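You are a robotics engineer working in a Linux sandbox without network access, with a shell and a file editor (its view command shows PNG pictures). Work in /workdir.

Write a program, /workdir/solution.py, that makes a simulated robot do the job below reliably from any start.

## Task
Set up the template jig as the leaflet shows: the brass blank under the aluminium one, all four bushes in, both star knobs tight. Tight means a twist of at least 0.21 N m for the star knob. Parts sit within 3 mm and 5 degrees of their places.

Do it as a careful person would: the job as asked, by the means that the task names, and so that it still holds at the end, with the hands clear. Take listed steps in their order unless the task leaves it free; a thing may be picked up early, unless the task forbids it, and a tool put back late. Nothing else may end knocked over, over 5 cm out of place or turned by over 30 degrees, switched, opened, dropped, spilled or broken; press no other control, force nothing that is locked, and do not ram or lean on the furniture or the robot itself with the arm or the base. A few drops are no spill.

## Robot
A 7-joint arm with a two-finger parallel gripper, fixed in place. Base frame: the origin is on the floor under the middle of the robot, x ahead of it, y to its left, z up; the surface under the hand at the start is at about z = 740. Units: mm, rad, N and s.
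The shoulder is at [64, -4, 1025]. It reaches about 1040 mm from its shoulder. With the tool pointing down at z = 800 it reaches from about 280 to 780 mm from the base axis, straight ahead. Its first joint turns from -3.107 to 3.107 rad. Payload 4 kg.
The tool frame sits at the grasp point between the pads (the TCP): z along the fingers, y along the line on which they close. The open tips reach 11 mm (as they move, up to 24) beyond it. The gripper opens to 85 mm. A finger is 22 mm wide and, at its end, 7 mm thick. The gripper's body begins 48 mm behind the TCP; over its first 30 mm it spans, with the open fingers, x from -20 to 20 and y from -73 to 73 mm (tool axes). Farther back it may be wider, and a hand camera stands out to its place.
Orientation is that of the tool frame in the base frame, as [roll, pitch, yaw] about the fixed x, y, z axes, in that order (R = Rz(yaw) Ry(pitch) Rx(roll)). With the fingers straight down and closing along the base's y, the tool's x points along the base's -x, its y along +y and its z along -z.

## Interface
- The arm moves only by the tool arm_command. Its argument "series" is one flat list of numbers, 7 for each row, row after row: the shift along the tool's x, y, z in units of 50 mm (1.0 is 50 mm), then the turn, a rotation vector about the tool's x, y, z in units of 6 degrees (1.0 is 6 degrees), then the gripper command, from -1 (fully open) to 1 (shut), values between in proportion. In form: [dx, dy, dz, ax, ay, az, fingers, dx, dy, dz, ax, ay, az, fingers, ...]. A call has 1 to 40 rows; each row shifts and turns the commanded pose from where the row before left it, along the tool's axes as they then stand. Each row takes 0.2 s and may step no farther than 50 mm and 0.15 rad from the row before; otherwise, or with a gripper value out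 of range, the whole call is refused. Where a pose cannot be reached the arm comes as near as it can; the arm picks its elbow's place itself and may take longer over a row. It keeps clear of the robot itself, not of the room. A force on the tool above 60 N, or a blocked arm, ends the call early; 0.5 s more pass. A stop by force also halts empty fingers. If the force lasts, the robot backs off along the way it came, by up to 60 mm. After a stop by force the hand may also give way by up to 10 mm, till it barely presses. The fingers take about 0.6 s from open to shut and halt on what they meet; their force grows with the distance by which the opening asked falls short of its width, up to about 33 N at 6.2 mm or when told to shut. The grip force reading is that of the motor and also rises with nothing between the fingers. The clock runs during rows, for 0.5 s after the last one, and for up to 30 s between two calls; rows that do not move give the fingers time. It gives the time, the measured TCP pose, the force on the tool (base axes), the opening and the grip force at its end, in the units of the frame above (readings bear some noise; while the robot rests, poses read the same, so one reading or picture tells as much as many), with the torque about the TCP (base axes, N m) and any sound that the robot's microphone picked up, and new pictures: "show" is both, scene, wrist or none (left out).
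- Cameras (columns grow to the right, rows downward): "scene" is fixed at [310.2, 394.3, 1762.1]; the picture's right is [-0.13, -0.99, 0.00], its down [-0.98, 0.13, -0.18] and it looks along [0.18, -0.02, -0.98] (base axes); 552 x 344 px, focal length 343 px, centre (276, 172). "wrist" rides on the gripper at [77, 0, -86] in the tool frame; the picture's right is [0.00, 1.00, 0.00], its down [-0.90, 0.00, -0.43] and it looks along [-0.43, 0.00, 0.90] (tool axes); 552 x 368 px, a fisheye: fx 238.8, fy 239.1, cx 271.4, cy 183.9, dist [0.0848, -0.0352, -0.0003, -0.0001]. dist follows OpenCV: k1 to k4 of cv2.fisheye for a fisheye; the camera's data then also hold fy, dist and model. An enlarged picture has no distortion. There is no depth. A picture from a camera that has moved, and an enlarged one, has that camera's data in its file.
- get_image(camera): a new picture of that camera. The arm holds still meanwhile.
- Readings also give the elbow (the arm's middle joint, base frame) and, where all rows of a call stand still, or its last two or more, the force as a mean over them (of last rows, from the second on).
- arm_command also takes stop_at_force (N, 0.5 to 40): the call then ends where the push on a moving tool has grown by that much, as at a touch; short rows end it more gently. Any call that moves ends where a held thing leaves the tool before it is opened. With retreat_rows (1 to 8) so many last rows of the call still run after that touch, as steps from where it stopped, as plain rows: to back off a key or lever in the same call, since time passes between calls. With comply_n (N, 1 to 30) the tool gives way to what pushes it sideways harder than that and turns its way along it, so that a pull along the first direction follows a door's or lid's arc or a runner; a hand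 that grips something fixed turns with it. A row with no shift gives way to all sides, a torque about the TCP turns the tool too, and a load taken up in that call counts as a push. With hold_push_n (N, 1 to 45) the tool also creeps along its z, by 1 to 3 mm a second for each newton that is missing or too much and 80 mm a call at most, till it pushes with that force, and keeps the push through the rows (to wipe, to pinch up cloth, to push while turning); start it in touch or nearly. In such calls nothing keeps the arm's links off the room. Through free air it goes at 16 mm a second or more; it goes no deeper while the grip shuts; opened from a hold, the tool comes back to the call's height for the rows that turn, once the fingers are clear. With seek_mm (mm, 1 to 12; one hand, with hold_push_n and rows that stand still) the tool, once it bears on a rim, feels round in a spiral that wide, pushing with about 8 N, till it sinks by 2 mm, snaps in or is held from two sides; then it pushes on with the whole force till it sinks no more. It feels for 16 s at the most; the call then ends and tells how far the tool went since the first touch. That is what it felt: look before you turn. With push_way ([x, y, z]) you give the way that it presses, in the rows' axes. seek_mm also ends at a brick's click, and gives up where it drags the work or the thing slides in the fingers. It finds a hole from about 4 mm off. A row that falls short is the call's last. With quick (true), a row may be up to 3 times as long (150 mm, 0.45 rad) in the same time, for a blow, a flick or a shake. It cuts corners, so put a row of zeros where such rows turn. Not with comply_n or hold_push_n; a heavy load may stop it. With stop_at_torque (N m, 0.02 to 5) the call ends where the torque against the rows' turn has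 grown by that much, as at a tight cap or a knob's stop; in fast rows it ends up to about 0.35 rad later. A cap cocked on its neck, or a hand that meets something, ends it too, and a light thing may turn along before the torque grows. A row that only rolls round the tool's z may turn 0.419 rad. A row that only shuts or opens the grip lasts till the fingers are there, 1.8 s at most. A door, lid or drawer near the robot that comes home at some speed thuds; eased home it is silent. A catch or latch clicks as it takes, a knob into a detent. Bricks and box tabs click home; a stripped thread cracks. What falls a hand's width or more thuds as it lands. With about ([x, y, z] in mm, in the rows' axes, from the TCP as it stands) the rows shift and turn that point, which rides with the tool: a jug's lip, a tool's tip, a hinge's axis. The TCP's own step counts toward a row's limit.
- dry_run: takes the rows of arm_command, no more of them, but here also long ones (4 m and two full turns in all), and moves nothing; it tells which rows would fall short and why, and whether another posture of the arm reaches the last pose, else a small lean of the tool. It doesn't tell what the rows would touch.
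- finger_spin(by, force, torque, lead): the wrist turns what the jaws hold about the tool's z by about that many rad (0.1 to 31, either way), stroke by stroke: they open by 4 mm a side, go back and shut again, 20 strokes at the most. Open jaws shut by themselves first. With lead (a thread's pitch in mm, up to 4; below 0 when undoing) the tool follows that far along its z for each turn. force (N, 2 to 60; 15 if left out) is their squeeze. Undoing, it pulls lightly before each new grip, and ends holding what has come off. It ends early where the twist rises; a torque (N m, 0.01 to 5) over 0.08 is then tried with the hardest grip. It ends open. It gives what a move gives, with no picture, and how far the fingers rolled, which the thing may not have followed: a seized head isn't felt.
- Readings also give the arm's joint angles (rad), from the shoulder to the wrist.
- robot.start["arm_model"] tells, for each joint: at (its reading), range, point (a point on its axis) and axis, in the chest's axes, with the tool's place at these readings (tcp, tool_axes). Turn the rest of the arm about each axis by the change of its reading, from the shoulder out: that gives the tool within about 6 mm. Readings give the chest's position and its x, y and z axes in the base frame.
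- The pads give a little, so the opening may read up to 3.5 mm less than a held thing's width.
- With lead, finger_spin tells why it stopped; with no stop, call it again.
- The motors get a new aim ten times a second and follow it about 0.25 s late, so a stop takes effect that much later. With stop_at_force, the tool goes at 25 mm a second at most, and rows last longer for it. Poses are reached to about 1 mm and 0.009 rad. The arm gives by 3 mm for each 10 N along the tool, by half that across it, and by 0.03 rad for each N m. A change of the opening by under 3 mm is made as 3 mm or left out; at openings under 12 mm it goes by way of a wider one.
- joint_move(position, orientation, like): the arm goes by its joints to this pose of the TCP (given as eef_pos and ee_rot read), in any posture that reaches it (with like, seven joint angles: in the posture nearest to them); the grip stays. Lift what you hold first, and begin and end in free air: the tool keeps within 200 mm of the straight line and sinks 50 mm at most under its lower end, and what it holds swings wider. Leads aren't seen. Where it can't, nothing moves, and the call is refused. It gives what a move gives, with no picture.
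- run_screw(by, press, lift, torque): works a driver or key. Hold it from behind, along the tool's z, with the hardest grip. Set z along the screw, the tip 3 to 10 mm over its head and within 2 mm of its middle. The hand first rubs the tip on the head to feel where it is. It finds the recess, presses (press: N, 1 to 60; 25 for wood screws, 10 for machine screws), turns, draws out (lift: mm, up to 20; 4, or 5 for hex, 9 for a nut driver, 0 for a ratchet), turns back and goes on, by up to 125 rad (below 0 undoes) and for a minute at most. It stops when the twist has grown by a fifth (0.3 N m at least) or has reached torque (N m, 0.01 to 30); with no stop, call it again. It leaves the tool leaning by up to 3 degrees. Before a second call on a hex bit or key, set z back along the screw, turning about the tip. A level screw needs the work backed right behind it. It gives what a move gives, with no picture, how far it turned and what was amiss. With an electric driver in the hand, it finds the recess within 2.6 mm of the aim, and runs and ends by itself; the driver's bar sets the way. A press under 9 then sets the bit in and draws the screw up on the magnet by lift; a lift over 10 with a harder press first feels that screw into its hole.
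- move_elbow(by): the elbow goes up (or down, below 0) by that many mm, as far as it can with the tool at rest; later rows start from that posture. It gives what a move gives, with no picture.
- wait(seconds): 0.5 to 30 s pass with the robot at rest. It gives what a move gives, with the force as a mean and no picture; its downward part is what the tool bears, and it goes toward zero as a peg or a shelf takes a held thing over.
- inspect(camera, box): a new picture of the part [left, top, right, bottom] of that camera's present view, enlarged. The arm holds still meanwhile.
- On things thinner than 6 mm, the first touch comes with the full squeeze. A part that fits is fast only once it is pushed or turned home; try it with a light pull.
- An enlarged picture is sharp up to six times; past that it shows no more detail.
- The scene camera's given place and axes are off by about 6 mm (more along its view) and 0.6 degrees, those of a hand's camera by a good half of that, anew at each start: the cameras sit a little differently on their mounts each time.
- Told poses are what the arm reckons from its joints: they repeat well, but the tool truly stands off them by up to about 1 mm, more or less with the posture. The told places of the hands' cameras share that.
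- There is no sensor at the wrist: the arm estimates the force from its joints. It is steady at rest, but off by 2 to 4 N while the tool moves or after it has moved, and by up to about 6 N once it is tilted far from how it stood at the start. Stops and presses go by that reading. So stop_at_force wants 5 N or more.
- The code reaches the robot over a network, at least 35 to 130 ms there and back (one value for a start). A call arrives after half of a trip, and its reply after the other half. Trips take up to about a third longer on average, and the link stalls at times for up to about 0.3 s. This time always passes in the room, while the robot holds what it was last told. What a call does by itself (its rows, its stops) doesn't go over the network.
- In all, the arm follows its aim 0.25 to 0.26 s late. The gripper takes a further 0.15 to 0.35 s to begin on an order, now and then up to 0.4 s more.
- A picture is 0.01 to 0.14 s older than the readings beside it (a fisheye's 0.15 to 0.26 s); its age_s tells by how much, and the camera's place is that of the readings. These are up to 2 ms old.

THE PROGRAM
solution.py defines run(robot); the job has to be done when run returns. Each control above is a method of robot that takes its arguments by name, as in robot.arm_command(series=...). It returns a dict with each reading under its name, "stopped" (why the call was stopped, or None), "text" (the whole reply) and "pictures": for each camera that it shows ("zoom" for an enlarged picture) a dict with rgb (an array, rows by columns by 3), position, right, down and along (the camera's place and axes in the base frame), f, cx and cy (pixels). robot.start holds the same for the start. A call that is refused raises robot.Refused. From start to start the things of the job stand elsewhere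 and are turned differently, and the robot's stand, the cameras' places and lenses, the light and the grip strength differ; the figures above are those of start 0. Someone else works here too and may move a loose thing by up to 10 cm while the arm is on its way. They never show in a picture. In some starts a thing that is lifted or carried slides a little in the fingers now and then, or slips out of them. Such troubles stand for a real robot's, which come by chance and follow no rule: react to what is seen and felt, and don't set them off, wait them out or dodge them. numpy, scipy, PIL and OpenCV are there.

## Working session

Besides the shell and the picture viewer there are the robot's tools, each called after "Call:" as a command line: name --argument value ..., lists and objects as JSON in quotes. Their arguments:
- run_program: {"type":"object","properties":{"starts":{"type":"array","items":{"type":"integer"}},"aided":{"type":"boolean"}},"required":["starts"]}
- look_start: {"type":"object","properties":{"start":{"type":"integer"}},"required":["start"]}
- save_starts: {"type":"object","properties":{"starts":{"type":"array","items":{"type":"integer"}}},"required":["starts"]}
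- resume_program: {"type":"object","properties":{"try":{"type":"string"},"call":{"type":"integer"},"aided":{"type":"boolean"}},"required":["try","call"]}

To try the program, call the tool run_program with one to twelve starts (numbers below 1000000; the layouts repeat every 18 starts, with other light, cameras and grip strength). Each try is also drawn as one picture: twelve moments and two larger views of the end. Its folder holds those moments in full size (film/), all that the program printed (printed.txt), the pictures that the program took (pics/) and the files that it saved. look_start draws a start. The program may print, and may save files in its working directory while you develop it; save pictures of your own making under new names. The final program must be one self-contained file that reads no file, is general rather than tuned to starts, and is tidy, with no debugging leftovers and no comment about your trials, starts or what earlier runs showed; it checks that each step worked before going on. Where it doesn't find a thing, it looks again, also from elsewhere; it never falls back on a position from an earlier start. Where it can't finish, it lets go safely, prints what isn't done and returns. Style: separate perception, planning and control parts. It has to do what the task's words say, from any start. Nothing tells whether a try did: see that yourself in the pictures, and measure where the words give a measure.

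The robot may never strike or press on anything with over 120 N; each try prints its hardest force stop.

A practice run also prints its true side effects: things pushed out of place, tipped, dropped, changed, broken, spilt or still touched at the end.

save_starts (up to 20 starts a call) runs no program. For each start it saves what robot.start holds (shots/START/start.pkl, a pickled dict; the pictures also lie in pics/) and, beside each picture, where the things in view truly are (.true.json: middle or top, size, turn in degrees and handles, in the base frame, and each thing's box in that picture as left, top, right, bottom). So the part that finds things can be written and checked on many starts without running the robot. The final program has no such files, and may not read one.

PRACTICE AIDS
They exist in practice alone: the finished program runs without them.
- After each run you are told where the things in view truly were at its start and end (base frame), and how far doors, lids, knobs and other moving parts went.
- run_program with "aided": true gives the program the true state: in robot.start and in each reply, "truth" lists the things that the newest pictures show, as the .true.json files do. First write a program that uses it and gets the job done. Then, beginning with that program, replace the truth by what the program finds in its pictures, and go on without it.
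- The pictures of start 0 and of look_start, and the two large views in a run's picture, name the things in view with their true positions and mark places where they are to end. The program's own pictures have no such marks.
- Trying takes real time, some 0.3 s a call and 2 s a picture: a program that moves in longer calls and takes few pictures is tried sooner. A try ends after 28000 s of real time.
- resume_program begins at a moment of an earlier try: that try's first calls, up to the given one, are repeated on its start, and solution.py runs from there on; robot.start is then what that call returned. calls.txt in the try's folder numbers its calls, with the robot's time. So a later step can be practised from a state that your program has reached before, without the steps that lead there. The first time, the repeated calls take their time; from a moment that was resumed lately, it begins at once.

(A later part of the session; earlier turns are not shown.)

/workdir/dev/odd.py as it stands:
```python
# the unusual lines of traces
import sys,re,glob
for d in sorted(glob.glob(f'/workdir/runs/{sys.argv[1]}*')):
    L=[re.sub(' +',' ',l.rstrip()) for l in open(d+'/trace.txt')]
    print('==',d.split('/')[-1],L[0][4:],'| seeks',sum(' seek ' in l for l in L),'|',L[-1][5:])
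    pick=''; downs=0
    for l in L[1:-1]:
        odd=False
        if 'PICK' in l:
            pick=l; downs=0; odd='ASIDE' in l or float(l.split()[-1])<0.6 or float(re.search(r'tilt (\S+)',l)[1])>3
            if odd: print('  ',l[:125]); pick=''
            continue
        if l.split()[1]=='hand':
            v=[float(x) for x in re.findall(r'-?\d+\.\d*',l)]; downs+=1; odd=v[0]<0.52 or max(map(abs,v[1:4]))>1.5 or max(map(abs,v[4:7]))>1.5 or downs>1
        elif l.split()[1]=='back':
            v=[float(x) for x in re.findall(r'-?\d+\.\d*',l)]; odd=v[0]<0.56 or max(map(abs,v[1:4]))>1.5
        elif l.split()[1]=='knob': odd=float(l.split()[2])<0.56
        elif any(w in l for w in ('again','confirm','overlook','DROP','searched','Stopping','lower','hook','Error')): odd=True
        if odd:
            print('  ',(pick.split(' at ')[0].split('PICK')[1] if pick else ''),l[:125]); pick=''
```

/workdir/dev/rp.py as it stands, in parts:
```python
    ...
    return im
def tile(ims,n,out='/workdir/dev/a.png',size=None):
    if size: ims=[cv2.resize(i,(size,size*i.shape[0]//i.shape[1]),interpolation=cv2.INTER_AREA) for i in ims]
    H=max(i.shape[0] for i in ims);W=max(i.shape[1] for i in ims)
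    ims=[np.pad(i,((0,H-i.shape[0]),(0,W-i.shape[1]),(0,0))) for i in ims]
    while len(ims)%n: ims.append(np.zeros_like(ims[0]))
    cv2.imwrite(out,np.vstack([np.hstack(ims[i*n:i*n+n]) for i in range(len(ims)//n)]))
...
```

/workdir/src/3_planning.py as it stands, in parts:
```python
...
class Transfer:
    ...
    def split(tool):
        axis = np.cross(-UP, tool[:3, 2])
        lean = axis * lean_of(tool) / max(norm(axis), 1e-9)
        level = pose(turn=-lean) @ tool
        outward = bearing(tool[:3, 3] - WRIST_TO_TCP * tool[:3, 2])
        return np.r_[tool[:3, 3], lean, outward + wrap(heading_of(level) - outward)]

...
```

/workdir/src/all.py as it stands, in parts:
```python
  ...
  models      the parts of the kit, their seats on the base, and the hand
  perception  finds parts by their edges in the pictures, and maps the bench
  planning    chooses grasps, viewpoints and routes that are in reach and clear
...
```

Call:
run_program --starts '[7,8,9,12,13,15,16,17]' --aided true

```text
start 7: the program ran to its end; ended at 463 s after 195 calls; force stops 0; side effects: none; picture: runs/023_start7/film.png
truly, at the start (base frame, mm): locating pin middle [522.0, -541.0, 766.0], turned 180.0 degrees; locating pin middle [478.0, -541.0, 766.0], turned 180.0 degrees; brown backing board middle [190.0, -658.0, 755.0], turned -180.0 degrees; brass blank middle [4.0, -480.0, 753.0], turned 179.0 degrees; long aluminium blank middle [5.0, -658.0, 753.0], turned -180.0 degrees; red drill template middle [5.0, -572.0, 756.0], turned -180.0 degrees; large drill bush middle [122.0, -582.0, 749.0], turned 14.0 degrees; small drill bush middle [344.0, -612.0, 749.0], turned 128.0 degrees; small drill bush middle [21.0, -802.0, 749.0], turned -1.0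 degrees; large drill bush middle [383.0, -367.0, 749.0], turned -70.0 degrees; blue heel spacer middle [490.0, -602.0, 750.0], turned 102.0 degrees; strap clamp middle [328.0, -667.0, 745.0], turned -19.0 degrees; blue heel spacer middle [331.0, -420.0, 750.0], turned -173.0 degrees; strap clamp middle [532.0, -669.0, 745.0], turned 78.0 degrees; star knob middle [571.0, -417.0, 754.0], turned -157.0 degrees; star knob middle [513.0, -365.0, 754.0], turned -11.0 degrees
truly, at the end (base frame, mm): locating pin middle [298.0, -518.0, 761.0], turned 90.0 degrees; brown backing board middle [190.0, -658.0, 755.0], turned -180.0 degrees; brass blank middle [4.0, -480.0, 753.0], turned 179.0 degrees; long aluminium blank middle [5.0, -658.0, 753.0], turned -180.0 degrees; red drill template middle [5.0, -572.0, 756.0], turned -180.0 degrees; large drill bush middle [122.0, -582.0, 749.0], turned 14.0 degrees; small drill bush middle [21.0, -802.0, 749.0], turned -1.0 degrees; large drill bush middle [383.0, -367.0, 749.0], turned -70.0 degrees; blue heel spacer middle [490.0, -602.0, 750.0], turned 102.0 degrees; strap clamp middle [328.0, -667.0, 745.0], turned -19.0 degrees; blue heel spacer middle [331.0, -420.0, 750.0], turned -173.0 degrees; strap clamp middle [532.0, -669.0, 745.0], turned 78.0 degrees; star knob middle [571.0, -417.0, 754.0], turned -157.0 degrees; star knob middle [513.0, -365.0, 754.0], turned -11.0 degrees; orange top frame middle [-195.0, -646.0, 753.0], turned -180.0 degrees; brass thumb nut middle [-130.0, -569.0, 746.0], turned -90.0 degrees
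Trying again: the locating pin slipped out of the fingers.
Stopping: no locating pin is to be found.
Not done: locating pin not in place; backing board not in place; brass blank not in place; aluminium blank not in place; drill template not in place; small bush not in place; small bush not in place; large bush not in place; large bush not in place; heel spacer not in place; heel spacer not in place; strap clamp not in place; strap clamp not in place; star knob not in place; star knob not in place; star knob not tight; star knob not tight
calls 196 real 413 cpu 69

start 8: the program ran to its end; ended at 226 s after 121 calls; force stops 0; side effects: none; picture: runs/023_start8/film.png
truly, at the start (base frame, mm): locating pin middle [572.0, -491.0, 766.0], turned 180.0 degrees; locating pin middle [528.0, -491.0, 766.0], turned 180.0 degrees; brown backing board middle [240.0, -608.0, 755.0], turned -180.0 degrees; brass blank middle [55.0, -436.0, 753.0], turned -180.0 degrees; long aluminium blank middle [55.0, -608.0, 753.0], turned -180.0 degrees; red drill template middle [55.0, -522.0, 756.0], turned -180.0 degrees; large drill bush middle [565.0, -432.0, 749.0], turned -34.0 degrees; small drill bush middle [643.0, -486.0, 749.0], turned 149.0 degrees; small drill bush middle [299.0, -374.0, 749.0], turned 154.0 degrees; large drill bush middle [227.0, -370.0, 749.0], turned -103.0 degrees; blue heel spacer middle [544.0, -360.0, 750.0], turned 37.0 degrees; strap clamp middle [514.0, -588.0, 745.0], turned -126.0 degrees; blue heel spacer middle [413.0, -306.0, 750.0], turned -44.0 degrees; strap clamp middle [653.0, -554.0, 745.0], turned 168.0 degrees; star knob middle [603.0, -654.0, 754.0], turned -144.0 degrees; star knob middle [317.0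, -285.0, 754.0], turned 147.0 degrees
truly, at the end (base frame, mm): locating pin middle [363.0, -451.0, 766.0], turned 180.0 degrees; locating pin middle [257.0, -451.0, 767.0], turned -180.0 degrees; brown backing board middle [310.0, -451.0, 759.0], turned -180.0 degrees; brass blank middle [310.0, -451.0, 763.0], turned -180.0 degrees; long aluminium blank middle [210.0, -512.0, 752.0], turned 180.0 degrees; red drill template middle [55.0, -522.0, 756.0], turned -180.0 degrees; large drill bush middle [565.0, -432.0, 749.0], turned -34.0 degrees; small drill bush middle [643.0, -486.0, 749.0], turned 149.0 degrees; small drill bush middle [299.0, -374.0, 749.0], turned 154.0 degrees; large drill bush middle [227.0, -370.0, 749.0], turned -103.0 degrees; blue heel spacer middle [544.0, -360.0, 750.0], turned 37.0 degrees; strap clamp middle [514.0, -588.0, 745.0], turned -126.0 degrees; blue heel spacer middle [413.0, -306.0, 750.0], turned -44.0 degrees; strap clamp middle [653.0, -554.0, 745.0], turned 168.0 degrees; star knob middle [603.0, -654.0, 754.0], turned -144.0 degrees; star knob middle [317.0, -285.0, 754.0], turned 147.0 degrees
Trying again: the locating pin slipped out of the fingers.
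Trying again: the aluminium blank slipped out of the fingers.
Stopping: the aluminium blank lies where the hand cannot take it.
Not done: aluminium blank not in place; drill template not in place; small bush not in place; small bush not in place; large bush not in place; large bush not in place; heel spacer not in place; heel spacer not in place; strap clamp not in place; strap clamp not in place; star knob not in place; star knob not in place; star knob not tight; star knob not tight
calls 122 real 234 cpu 27

start 9: the program ran to its end; ended at 483 s after 200 calls; force stops 0; side effects: none; picture: runs/023_start9/film.png
truly, at the start (base frame, mm): locating pin middle [541.0, 522.0, 766.0], turned -90.0 degrees; locating pin middle [541.0, 478.0, 766.0], turned -90.0 degrees; brown backing board middle [658.0, 190.0, 755.0], turned -90.0 degrees; brass blank middle [486.0, 5.0, 753.0], turned -90.0 degrees; long aluminium blank middle [658.0, 5.0, 753.0], turned -90.0 degrees; red drill template middle [572.0, 5.0, 756.0], turned -90.0 degrees; large drill bush middle [747.0, 530.0, 749.0], turned 143.0 degrees; small drill bush middle [330.0, 91.0, 749.0], turned 133.0 degrees; small drill bush middle [399.0, 255.0, 749.0], turned -77.0 degrees; large drill bush middle [635.0, 332.0, 749.0], turned 8.0 degrees; blue heel spacer middle [680.0, 424.0, 750.0], turned 173.0 degrees; strap clamp middle [434.0, 487.0, 745.0], turned 174.0 degrees; blue heel spacer middle [411.0, 414.0, 750.0], turned 148.0 degrees; strap clamp middle [607.0, 600.0, 745.0], turned 68.0 degrees; star knob middle [619.0, 427.0, 754.0], turned 121.0 degrees; star knob middle [309.0, 565.0, 754.0], turned 101.0 degrees
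truly, at the end (base frame, mm): locating pin middle [525.0, 378.0, 761.0], turned 15.0 degrees; brown backing board middle [658.0, 190.0, 755.0], turned -90.0 degrees; brass blank middle [486.0, 5.0, 753.0], turned -90.0 degrees; long aluminium blank middle [658.0, 5.0, 753.0], turned -90.0 degrees; red drill template middle [572.0, 5.0, 756.0], turned -90.0 degrees; large drill bush middle [747.0, 530.0, 749.0], turned 143.0 degrees; small drill bush middle [330.0, 91.0, 749.0], turned 133.0 degrees; small drill bush middle [399.0, 255.0, 749.0], turned -77.0 degrees; large drill bush middle [635.0, 332.0, 749.0], turned 8.0 degrees; blue heel spacer middle [680.0, 424.0, 750.0], turned 173.0 degrees; strap clamp middle [434.0, 487.0, 745.0], turned 174.0 degrees; blue heel spacer middle [411.0, 414.0, 750.0], turned 148.0 degrees; strap clamp middle [607.0, 600.0, 745.0], turned 68.0 degrees; star knob middle [619.0, 427.0, 754.0], turned 121.0 degrees; star knob middle [309.0, 565.0, 754.0], turned 101.0 degrees; orange top frame middle [646.0, -195.0, 753.0], turned -90.0 degrees
Trying again: the locating pin slipped out of the fingers.
Stopping: no locating pin is to be found.
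Not done: locating pin not in place; backing board not in place; brass blank not in place; aluminium blank not in place; drill template not in place; small bush not in place; small bush not in place; large bush not in place; large bush not in place; heel spacer not in place; heel spacer not in place; strap clamp not in place; strap clamp not in place; star knob not in place; star knob not in place; star knob not tight; star knob not tight
calls 201 real 427 cpu 73

start 12: the program ran to its end; ended at 721 s after 292 calls; force stops 0; side effects: none; picture: runs/023_start12/film.png
truly, at the start (base frame, mm): locating pin middle [541.0, 522.0, 766.0], turned -90.0 degrees; locating pin middle [541.0, 478.0, 766.0], turned -90.0 degrees; brown backing board middle [658.0, 190.0, 755.0], turned -90.0 degrees; brass blank middle [486.0, 5.0, 753.0], turned -90.0 degrees; long aluminium blank middle [658.0, 5.0, 753.0], turned -90.0 degrees; red drill template middle [572.0, 5.0, 756.0], turned -90.0 degrees; large drill bush middle [703.0, 481.0, 749.0], turned 149.0 degrees; small drill bush middle [580.0, 394.0, 749.0], turned -66.0 degrees; small drill bush middle [415.0, 193.0, 749.0], turned 113.0 degrees; large drill bush middle [408.0, 393.0, 749.0], turned 77.0 degrees; blue heel spacer middle [369.0, 213.0, 750.0], turned 143.0 degrees; strap clamp middle [678.0, 399.0, 745.0], turned -41.0 degrees; blue heel spacer middle [598.0, 457.0, 750.0], turned -95.0 degrees; strap clamp middle [648.0, 559.0, 745.0], turned 164.0 degrees; star knob middle [679.0, 331.0, 754.0], turned 18.0 degrees; star knob middle [358.0, 369.0, 754.0], turned 48.0 degrees
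truly, at the end (base frame, mm): long aluminium blank middle [502.0, 260.0, 766.0], turned -90.0 degrees; red drill template middle [502.0, 260.0, 772.0], turned -90.0 degrees; large drill bush middle [703.0, 481.0, 749.0], turned 149.0 degrees; small drill bush middle [607.0, 303.0, 748.0], turned -166.0 degrees; small drill bush middle [502.0, 249.0, 777.0], turned 111.0 degrees; large drill bush middle [408.0, 393.0, 749.0], turned 77.0 degrees; blue heel spacer middle [369.0, 213.0, 750.0], turned 143.0 degrees; strap clamp middle [678.0, 399.0, 745.0], turned -41.0 degrees; blue heel spacer middle [598.0, 457.0, 750.0], turned -95.0 degrees; strap clamp middle [648.0, 559.0, 745.0], turned 164.0 degrees; star knob middle [679.0, 331.0, 754.0], turned 18.0 degrees; star knob middle [358.0, 369.0, 754.0], turned 48.0 degrees; macro pad switch plate middle [492.0, -195.0, 753.0], turned -90.0 degrees; brass thumb nut middle [569.0, -130.0, 746.0], turned 0.0 degrees; yellow keycap middle [569.0, -180.0, 745.0], turned -90.0 degrees; blue keycap middle [569.0, -230.0, 745.0], turned -90.0 degrees
Trying again: the locating pin slipped out of the fingers.
Trying again: the fingers did not close on the small bush.
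Trying again: the small bush is not where it was seen.
Stopping: no small bush is to be found.
Not done: small bush not in place; large bush not in place; large bush not in place; heel spacer not in place; heel spacer not in place; strap clamp not in place; strap clamp not in place; star knob not in place; star knob not in place; star knob not tight; star knob not tight
calls 293 real 669 cpu 81

start 13: the program ran to its end; ended at 290 s after 123 calls; force stops 0; side effects: none; picture: runs/023_start13/film.png
truly, at the start (base frame, mm): locating pin middle [541.0, 472.0, 766.0], turned -90.0 degrees; locating pin middle [541.0, 428.0, 766.0], turned -90.0 degrees; brown backing board middle [664.0, 139.0, 755.0], turned -89.0 degrees; brass blank middle [486.0, -45.0, 753.0], turned -90.0 degrees; long aluminium blank middle [658.0, -45.0, 753.0], turned -90.0 degrees; red drill template middle [572.0, -45.0, 756.0], turned -90.0 degrees; large drill bush middle [367.0, 130.0, 749.0], turned -176.0 degrees; small drill bush middle [360.0, 438.0, 749.0], turned -29.0 degrees; small drill bush middle [310.0, 63.0, 749.0], turned 4.0 degrees; large drill bush middle [331.0, 338.0, 749.0], turned 18.0 degrees; blue heel spacer middle [659.0, 544.0, 750.0], turned -144.0 degrees; strap clamp middle [398.0, 294.0, 745.0], turned -116.0 degrees; blue heel spacer middle [409.0, 136.0, 750.0], turned -37.0 degrees; strap clamp middle [432.0, 408.0, 745.0], turned 68.0 degrees; star knob middle [653.0, 429.0, 754.0], turned -44.0 degrees; star knob middle [282.0, 522.0, 754.0], turned 37.0 degrees
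truly, at the end (base frame, mm): locating pin middle [501.0, 157.0, 766.0], turned -90.0 degrees; locating pin middle [543.0, 426.0, 767.0], turned -106.0 degrees; brown backing board middle [664.0, 139.0, 755.0], turned -89.0 degrees; brass blank middle [486.0, -45.0, 753.0], turned -90.0 degrees; long aluminium blank middle [658.0, -45.0, 753.0], turned -90.0 degrees; red drill template middle [572.0, -45.0, 756.0], turned -90.0 degrees; large drill bush middle [367.0, 130.0, 749.0], turned -176.0 degrees; small drill bush middle [360.0, 438.0, 749.0], turned -29.0 degrees; small drill bush middle [310.0, 63.0, 749.0], turned 4.0 degrees; large drill bush middle [331.0, 338.0, 749.0], turned 18.0 degrees; blue heel spacer middle [659.0, 544.0, 750.0], turned -144.0 degrees; strap clamp middle [398.0, 294.0, 745.0], turned -116.0 degrees; blue heel spacer middle [409.0, 136.0, 750.0], turned -37.0 degrees; strap clamp middle [432.0, 408.0, 745.0], turned 68.0 degrees; star knob middle [653.0, 429.0, 754.0], turned -44.0 degrees; star knob middle [282.0, 522.0, 754.0], turned 37.0 degrees
Trying again: the locating pin slipped out of the fingers.
Stopping: the locating pin lies where the hand cannot take it.
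Not done: locating pin not in place; backing board not in place; brass blank not in place; aluminium blank not in place; drill template not in place; small bush not in place; small bush not in place; large bush not in place; large bush not in place; heel spacer not in place; heel spacer not in place; strap clamp not in place; strap clamp not in place; star knob not in place; star knob not in place; star knob not tight; star knob not tight
calls 124 real 305 cpu 54

start 15: the program ran to its end; ended at 278 s after 133 calls; force stops 0; side effects: none; picture: runs/023_start15/film.png
truly, at the start (base frame, mm): locating pin middle [522.0, -541.0, 766.0], turned 180.0 degrees; locating pin middle [478.0, -541.0, 766.0], turned 180.0 degrees; brown backing board middle [190.0, -658.0, 755.0], turned 180.0 degrees; brass blank middle [5.0, -486.0, 753.0], turned 180.0 degrees; long aluminium blank middle [5.0, -661.0, 753.0], turned -178.0 degrees; red drill template middle [5.0, -572.0, 756.0], turned 180.0 degrees; large drill bush middle [532.0, -398.0, 749.0], turned -58.0 degrees; small drill bush middle [180.0, -586.0, 749.0], turned -101.0 degrees; small drill bush middle [157.0, -446.0, 749.0], turned 107.0 degrees; large drill bush middle [287.0, -401.0, 749.0], turned 58.0 degrees; blue heel spacer middle [321.0, -609.0, 750.0], turned -34.0 degrees; strap clamp middle [408.0, -673.0, 745.0], turned -128.0 degrees; blue heel spacer middle [231.0, -398.0, 750.0], turned -120.0 degrees; strap clamp middle [330.0, -366.0, 745.0], turned 94.0 degrees; star knob middle [572.0, -486.0, 754.0], turned -144.0 degrees; star knob middle [556.0, -646.0, 754.0], turned -143.0 degrees
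truly, at the end (base frame, mm): locating pin middle [313.0, -501.0, 766.0], turned 169.0 degrees; locating pin middle [207.0, -501.0, 767.0], turned -147.0 degrees; brown backing board middle [259.0, -501.0, 759.0], turned -180.0 degrees; brass blank middle [229.0, -422.0, 750.0], turned 173.0 degrees; long aluminium blank middle [5.0, -661.0, 753.0], turned -178.0 degrees; red drill template middle [5.0, -572.0, 756.0], turned 180.0 degrees; large drill bush middle [532.0, -398.0, 749.0], turned -58.0 degrees; small drill bush middle [180.0, -586.0, 749.0], turned -101.0 degrees; small drill bush middle [163.0, -446.0, 748.0], turned 156.0 degrees; large drill bush middle [287.0, -385.0, 750.0], turned 1.0 degrees; blue heel spacer middle [321.0, -609.0, 750.0], turned -34.0 degrees; strap clamp middle [408.0, -673.0, 745.0], turned -128.0 degrees; blue heel spacer middle [243.0, -376.0, 750.0], turned -43.0 degrees; strap clamp middle [330.0, -366.0, 745.0], turned 94.0 degrees; star knob middle [572.0, -486.0, 754.0], turned -144.0 degrees; star knob middle [556.0, -646.0, 754.0], turned -143.0 degrees
Trying again: the locating pin slipped out of the fingers.
Trying again: the locating pin slipped out of the fingers.
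Trying again: the brass blank slipped out of the fingers.
Stopping: the brass blank lies where the hand cannot take it.
Not done: brass blank not in place; aluminium blank not in place; drill template not in place; small bush not in place; small bush not in place; large bush not in place; large bush not in place; heel spacer not in place; heel spacer not in place; strap clamp not in place; strap clamp not in place; star knob not in place; star knob not in place; star knob not tight; star knob not tight
calls 134 real 288 cpu 35

start 16: the program ran to its end; ended at 247 s after 116 calls; force stops 0; side effects: none; picture: runs/023_start16/film.png
truly, at the start (base frame, mm): locating pin middle [541.0, 522.0, 766.0], turned -90.0 degrees; locating pin middle [541.0, 478.0, 766.0], turned -90.0 degrees; brown backing board middle [658.0, 190.0, 755.0], turned -90.0 degrees; brass blank middle [486.0, 5.0, 753.0], turned -90.0 degrees; long aluminium blank middle [658.0, 5.0, 753.0], turned -90.0 degrees; red drill template middle [572.0, 5.0, 756.0], turned -90.0 degrees; large drill bush middle [343.0, 496.0, 749.0], turned 140.0 degrees; small drill bush middle [339.0, 407.0, 749.0], turned 116.0 degrees; small drill bush middle [372.0, 171.0, 749.0], turned 98.0 degrees; large drill bush middle [643.0, 448.0, 749.0], turned 4.0 degrees; blue heel spacer middle [409.0, 313.0, 750.0], turned 155.0 degrees; strap clamp middle [714.0, 518.0, 745.0], turned -172.0 degrees; blue heel spacer middle [424.0, 255.0, 750.0], turned -146.0 degrees; strap clamp middle [546.0, 589.0, 745.0], turned -150.0 degrees; star knob middle [437.0, 178.0, 754.0], turned -79.0 degrees; star knob middle [634.0, 347.0, 754.0], turned 72.0 degrees
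truly, at the end (base frame, mm): locating pin middle [501.0, 313.0, 766.0], turned -90.0 degrees; locating pin middle [501.0, 207.0, 766.0], turned -90.0 degrees; brown backing board middle [636.0, 199.0, 755.0], turned -89.0 degrees; brass blank middle [486.0, 5.0, 753.0], turned -90.0 degrees; long aluminium blank middle [658.0, 5.0, 753.0], turned -90.0 degrees; red drill template middle [572.0, 5.0, 756.0], turned -90.0 degrees; large drill bush middle [343.0, 496.0, 749.0], turned 140.0 degrees; small drill bush middle [339.0, 407.0, 749.0], turned 116.0 degrees; small drill bush middle [372.0, 171.0, 749.0], turned 98.0 degrees; large drill bush middle [643.0, 448.0, 749.0], turned 4.0 degrees; blue heel spacer middle [409.0, 313.0, 750.0], turned 155.0 degrees; strap clamp middle [714.0, 518.0, 745.0], turned -172.0 degrees; blue heel spacer middle [424.0, 255.0, 750.0], turned -146.0 degrees; strap clamp middle [546.0, 589.0, 745.0], turned -150.0 degrees; star knob middle [437.0, 178.0, 754.0], turned -79.0 degrees; star knob middle [634.0, 347.0, 754.0], turned 72.0 degrees
Trying again: the backing board slipped out of the fingers.
Stopping: no backing board is to be found.
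Not done: backing board not in place; brass blank not in place; aluminium blank not in place; drill template not in place; small bush not in place; small bush not in place; large bush not in place; large bush not in place; heel spacer not in place; heel spacer not in place; strap clamp not in place; strap clamp not in place; star knob not in place; star knob not in place; star knob not tight; star knob not tight
calls 117 real 254 cpu 31

start 17: the program ran to its end; ended at 227 s after 122 calls; force stops 0; side effects: none; picture: runs/023_start17/film.png
truly, at the start (base frame, mm): locating pin middle [522.0, -541.0, 766.0], turned 180.0 degrees; locating pin middle [478.0, -541.0, 766.0], turned 180.0 degrees; brown backing board middle [190.0, -658.0, 755.0], turned 180.0 degrees; brass blank middle [5.0, -486.0, 753.0], turned 180.0 degrees; long aluminium blank middle [5.0, -658.0, 753.0], turned 180.0 degrees; red drill template middle [5.0, -572.0, 756.0], turned 180.0 degrees; large drill bush middle [142.0, -592.0, 749.0], turned 5.0 degrees; small drill bush middle [89.0, -718.0, 749.0], turned 113.0 degrees; small drill bush middle [544.0, -432.0, 749.0], turned 145.0 degrees; large drill bush middle [327.0, -712.0, 749.0], turned 171.0 degrees; blue heel spacer middle [312.0, -407.0, 750.0], turned 34.0 degrees; blue heel spacer middle [501.0, -427.0, 750.0], turned -77.0 degrees; strap clamp middle [348.0, -635.0, 745.0], turned -61.0 degrees; star knob middle [220.0, -585.0, 754.0], turned -159.0 degrees; star knob middle [591.0, -683.0, 754.0], turned 32.0 degrees; brass thumb nut middle [-130.0, -569.0, 746.0], turned -90.0 degrees
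truly, at the end (base frame, mm): locating pin middle [313.0, -501.0, 767.0], turned -178.0 degrees; locating pin middle [207.0, -500.0, 767.0], turned -180.0 degrees; brown backing board middle [260.0, -501.0, 759.0], turned 180.0 degrees; brass blank middle [260.0, -500.0, 763.0], turned 180.0 degrees; long aluminium blank middle [5.0, -658.0, 753.0], turned 180.0 degrees; red drill template middle [5.0, -572.0, 756.0], turned 180.0 degrees; large drill bush middle [142.0, -592.0, 749.0], turned 5.0 degrees; small drill bush middle [89.0, -718.0, 749.0], turned 113.0 degrees; small drill bush middle [544.0, -432.0, 749.0], turned 145.0 degrees; large drill bush middle [327.0, -712.0, 749.0], turned 171.0 degrees; blue heel spacer middle [312.0, -407.0, 750.0], turned 34.0 degrees; strap clamp middle [457.0, -693.0, 745.0], turned -26.0 degrees; blue heel spacer middle [501.0, -427.0, 750.0], turned -77.0 degrees; strap clamp middle [348.0, -635.0, 745.0], turned -61.0 degrees; star knob middle [220.0, -585.0, 754.0], turned -159.0 degrees; star knob middle [591.0, -683.0, 754.0], turned 32.0 degrees
Trying again: the brass blank slipped out of the fingers.
Stopping: no brass blank is to be found.
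Not done: brass blank not in place; aluminium blank not in place; drill template not in place; small bush not in place; small bush not in place; large bush not in place; large bush not in place; heel spacer not in place; heel spacer not in place; strap clamp not in place; strap clamp not in place; star knob not in place; star knob not in place; star knob not tight; star knob not tight
calls 123 real 252 cpu 31
```

```bash
cd /workdir; python3 dev/odd.py 023 | grep -v overlook | cut -c1-120 | awk '/^==/{n=0} /confirm/{n++; if(n>5) next} /DROP/{n=0} {print}' | grep -v "Trying again: the .* slipped"
```

```text
== 023_start12 base [500.75 260.12 738.08] -90.2 0.62 | seeks 3 | calls 293 real 669 cpu 81
    locating pin #41 DROP locating pin 10 12 [500.1 207.2 847.6]
    #45 confirm [500.58 207.12 765.08] 0.00 tilt 0.0 -> [502.06 214.47 770.88] 0.52 6.0
    #45 searched; truth [([541.0, 522.0, 766.0], 0, -90.0), ([502.0, 215.0, 778.0], 0, -100.0)]
   #47 PICK locating pin at [495.81 216.98 770.98] tilt 6.1 cost 0.0 lean 6.1/0.0 play 6.0 short 0.0 sight 0.56
    #61 hand 0.61 off [ 0.18 -0.07 -0.26] [ 0. -0.1 -0. ] guide 0.27 [-0.4 0.17]
    #68 hand 0.61 off [ 0.22 0.04 -0.25] [-0.1 -0.1 -0. ] guide 0.28 [-0.85 0.02]
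    small bush #167 Trying again: the fingers did not close on the small bush.
    #169 Trying again: the small bush is not where it was seen.
    #175 confirm [496.56 417.04 755.57] 0.44 tilt 93.9 -> [494.16 417.44 745.36] 0.15 95.6
    #179 confirm [606.23 302.27 746.04] 0.39 tilt 1.6 -> [607.4 300.63 741.48] 0.4 6.1
    #185 confirm [605.69 300.8 746.72] 0.47 tilt 69.6 -> [606.54 302.1 743.57] 0.32 67.5
    #189 confirm [600.08 305.02 760.99] 0.41 tilt 70.5 -> [599.03 302.15 746.64] 0.27 68.9
    #290 searched; truth [([607.0, 303.0, 748.0], 90, -166.0), ([502.0, 249.0, 777.0], 0, 111.0)]
    #290 Stopping: no small bush is to be found.
== 023_start13 base [501.11 210.09 739.24] -90.2 0.64 | seeks 0 | calls 124 real 305 cpu 54
    locating pin #42 DROP locating pin 3 12 [530.2 359.3 848.9]
    #48 confirm [546.43 419.74 770.92] 0.31 tilt 3.7 -> [543.15 425.91 767.63] 0.75 10.9
    #56 confirm [543.98 423.89 769.42] 0.43 tilt 3.0 -> [543.15 425.82 767.54] 0.74 10.8
    #62 confirm [562.58 426.14 753.45] 0.33 tilt 89.8 -> [553.81 428.69 752.64] 0.24 87.0
    #71 confirm [653.13 445.63 766.13] 0.40 tilt 4.7 -> [654.58 439.46 768.25] 0.18 8.5
    #77 confirm [422.01 434.13 764.71] 0.30 tilt 89.3 -> [425.83 428.98 760.36] 0.29 89.9
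    #92 searched; truth [([541.0, 472.0, 766.0], 0, -90.0), ([543.0, 426.0, 767.0], 11, -106.0)]
    #121 searched; truth [([501.0, 157.0, 766.0], 0, -90.0), ([543.0, 426.0, 767.0], 11, -106.0)]
    #121 Stopping: the locating pin lies where the hand cannot take it.
== 023_start15 base [ 260.28 -500.55 740.03] 179.9 0.62 | seeks 0 | calls 134 real 288 cpu 35
    locating pin #41 DROP locating pin 4 12 [ 376.6 -524.7 850.2]
    #47 confirm [ 420.44 -536.94 744. ] 0.42 tilt 88.1 -> [ 416.81 -536.05 753.14] 0.57 66.2
    #47 searched; truth [([522.0, -541.0, 766.0], 0, 180.0), ([417.0, -536.0, 755.0], 60, 159.0)]
   #49 PICK locating pin at [ 416.69 -535.75 752.87] tilt 66.2 cost 8.1 lean 6.3/60.0 play 6.0 short 0.6 sight 0.59
    #55 hand 0.48 off [ 0.08 0.15 -0.52] [-0. -0.1 0. ] guide 0.66 [0.06 0.28]
    locating pin #71 DROP locating pin 12 13 [ 309.8 -494.2 830.4]
    #75 confirm [ 313.28 -500.67 767.03] 0.00 tilt 0.0 -> [ 313.35 -500.71 766.9 ] 0.77 0.3
    #75 searched; truth [([313.0, -501.0, 766.0], 0, 168.0), ([207.0, -501.0, 766.0], 0, -148.0)]
    brass blank #102 DROP brass blank 10 13 [ 260.1 -500.3 841.8]
    #106 confirm [ 260.28 -500.55 763.53] 0.00 tilt 0.0 -> [ 259.71 -500.76 760.46] 0.0 0.6
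    #112 confirm [ 225.25 -415.54 737.48] 0.43 tilt 4.4 -> [ 228.12 -420.06 750.43] 0.27 13.4
    #118 confirm [ 226.68 -414.67 740.21] 0.49 tilt 6.4 -> [ 229.43 -421.8 748.45] 0.61 15.8
    #124 confirm [ 229.89 -413.4 739.04] 0.42 tilt 6.5 -> [ 229.98 -420.21 744.84] 0.29 5.0
    #131 confirm [ 228.74 -421.84 746.99] 0.73 tilt 10.5 -> [ 229.66 -421.56 749.84] 0.8 16.9
    #131 searched; truth [([229.0, -422.0, 750.0], 17, 173.0)]
    #131 Stopping: the brass blank lies where the hand cannot take it.
== 023_start16 base [502.38 259.78 738.57] -89.8 0.67 | seeks 0 | calls 117 real 254 cpu 31
    backing board #70 DROP backing board 4 8 [580.8 224.3 826.4]
    #76 confirm [637.28 198.95 753.84] 0.73 tilt 0.7 -> [636.6 198.97 754.7 ] 0.61 0.3
    #80 confirm [638.69 199.7 748.33] 0.73 tilt 6.1 -> [636.41 198.78 754.91] 0.54 1.3
    #86 confirm [637.01 198.67 753.74] 0.85 tilt 0.7 -> [636.83 198.68 755.08] 0.48 0.6
    #92 confirm [636.22 198.2 753.33] 0.76 tilt 0.5 -> [636.86 198.49 755.33] 0.47 2.6
    #114 searched; truth [([636.0, 199.0, 755.0], 0, -89.0)]
    #114 Stopping: no backing board is to be found.
== 023_start17 base [ 259.86 -501.09 739.18] -179.9 0.66 | seeks 0 | calls 123 real 252 cpu 31
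    brass blank #88 DROP brass blank 13 13 [ 259.7 -501.2 832.4]
    #92 confirm [ 259.86 -501.09 762.68] 0.00 tilt 0.0 -> [ 259.53 -499.97 763.27] 0.74 0.3
    #120 searched; truth [([260.0, -500.0, 763.0], 0, 180.0)]
    #120 Stopping: no brass blank is to be found.
== 023_start7 base [ 260.12 -501.1 739.86] -179.9 0.7 | seeks 0 | calls 196 real 413 cpu 69
    locating pin #41 DROP locating pin 11 12 [ 206.9 -501.2 827.9]
    #45 confirm [ 207.12 -501.17 766.86] 0.00 tilt 0.0 -> [ 207.03 -501.29 760.22] 0.22 0.2
    #59 confirm [ 80.46 -819.06 764.22] 0.36 tilt 88.8 -> [ 77.5 -814.97 776.51] 0.11 75.5
    #63 confirm [ 81.44 -667.81 764.62] 0.36 tilt 89.2 -> [ 83.02 -664.72 776.49] 0.25 89.8
    #73 confirm [-102.38 -502.4 744.66] 0.35 tilt 88.5 -> [ -99.68 -499.6 754.65] 0.28 89.6
    #77 confirm [ -99.79 -502.06 756.67] 0.33 tilt 88.5 -> [ -99.75 -499.13 755.13] 0.3 89.6
    #92 searched; truth [([522.0, -541.0, 766.0], 0, 180.0), ([321.0, -518.0, 778.0], 0, 179.0)]
    #193 searched; truth [([207.0, -501.0, 766.0], 0, -180.0), ([298.0, -518.0, 761.0], 90, 90.0)]
    #193 Stopping: no locating pin is to be found.
== 023_start8 base [ 310.23 -449.84 740.38] 179.9 0.66 | seeks 0 | calls 122 real 234 cpu 27
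    locating pin #55 DROP locating pin 7 13 [ 418.9 -456.2 872.5]
    #61 confirm [ 474.17 -473.81 761.87] 0.51 tilt 0.3 -> [ 473.14 -473.73 762.7 ] 0.76 0.1
    #61 searched; truth [([473.0, -475.0, 762.0], 0, 179.0), ([257.0, -451.0, 766.0], 0, -180.0)]
    aluminium blank #113 DROP aluminium blank 9 14 [ 253.7 -485. 843. ]
    #119 confirm [ 211.05 -510. 750.25] 0.52 tilt 10.6 -> [ 210.33 -510.23 751.92] 0.74 21.4
    #119 searched; truth [([210.0, -512.0, 752.0], 21, 180.0)]
    #119 Stopping: the aluminium blank lies where the hand cannot take it.
== 023_start9 base [500.05 260.39 739.66] -90.0 0.66 | seeks 0 | calls 201 real 427 cpu 73
    locating pin #41 DROP locating pin 5 12 [519.8 343.2 849.1]
    #53 confirm [776.18 458.36 750.13] 0.35 tilt 89.8 -> [776.21 453.44 747.73] 0.18 87.7
    #57 confirm [773.33 453.7 762.97] 0.30 tilt 89.4 -> [776.59 450.76 745.03] 0.13 78.7
    #66 confirm [534.91 529.91 782.86] 0.42 tilt 6.0 -> [537.08 524.03 776.02] 0.28 10.4
    #76 confirm [688.46 151.11 778.07] 0.43 tilt 0.9 -> [686.14 153.27 768.43] 0.11 2.3
    #90 confirm [478.35 -97.6 765.08] 0.33 tilt 87.1 -> [485.34 -94.43 769.06] 0.22 89.9
    #92 searched; truth [([541.0, 522.0, 766.0], 0, -90.0), ([525.0, 378.0, 761.0], 90, 15.0)]
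    #198 searched; truth [([501.0, 207.0, 766.0], 0, -90.0), ([525.0, 378.0, 761.0], 90, 15.0)]
    #198 Stopping: no locating pin is to be found.
```

```bash
cd /workdir; cat > dev/pics.py <<'E'
import pickle,sys,cv2,numpy as np
ims=[]; sz=int(sys.argv[1]); n=int(sys.argv[2])
for a in sys.argv[3:]:
    r,ids=a.split(':'); L=pickle.load(open(f'/workdir/runs/{r}/log.pkl','rb'))
    for i in map(int,ids.split(',')):
        p=list(L[i][2]['pictures'].values())[0]['rgb'][...,::-1]
        im=cv2.resize(p,(sz,sz*p.shape[0]//p.shape[1]),interpolation=cv2.INTER_AREA); im=np.pad(im,((0,sz-im.shape[0]),(0,0),(0,0)))
        im=(255*(im/255.)**0.75).astype(np.uint8); cv2.putText(im,f'{r[-7:]} {i}',(5,20),0,.6,(0,255,255),2); ims.append(im)
while len(ims)%n: ims.append(0*ims[0])
cv2.imwrite('/workdir/dev/a.png',np.vstack([np.hstack(ims[i:i+n]) for i in range(0,len(ims),n)]))
E
grep -h overlook runs/023_start7/trace.txt | head -14 | cut -c1-60 | tr '\n' ' '; python3 dev/pics.py 520 3 023_start7:47,49 023_start9:43 023_start12:171 023_start16:74 023_start8:117
```

```text
#47   overlook [ 206.83 -500.99  739.86] True #49   overlook [ 160.15 -521.23  739.86] True #51   overlook [ 360.15 -520.97  739.86] True #53   overlook [ 159.91 -341.23  739.86] True #55   overlook [ 160.39 -701.23  739.86] True #66   overlook [ 359.91 -340.97  739.86] True #68   overlook [ -39.85 -521.5   739.86] True #80   overlook [ 360.39 -700.97  739.86] True #83   overlook [ -40.09 -341.5   739.86] True #85   overlook [ -39.61 -701.5   739.86] True #88   overlook [ 560.15 -520.7   739.86] True #90   overlook [ 559.91 -340.7   739.86] True #92   overlook [ 560.39 -700.7   739.86] True #108   overlook [ 260.12 -501.1   739.86] True 
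```

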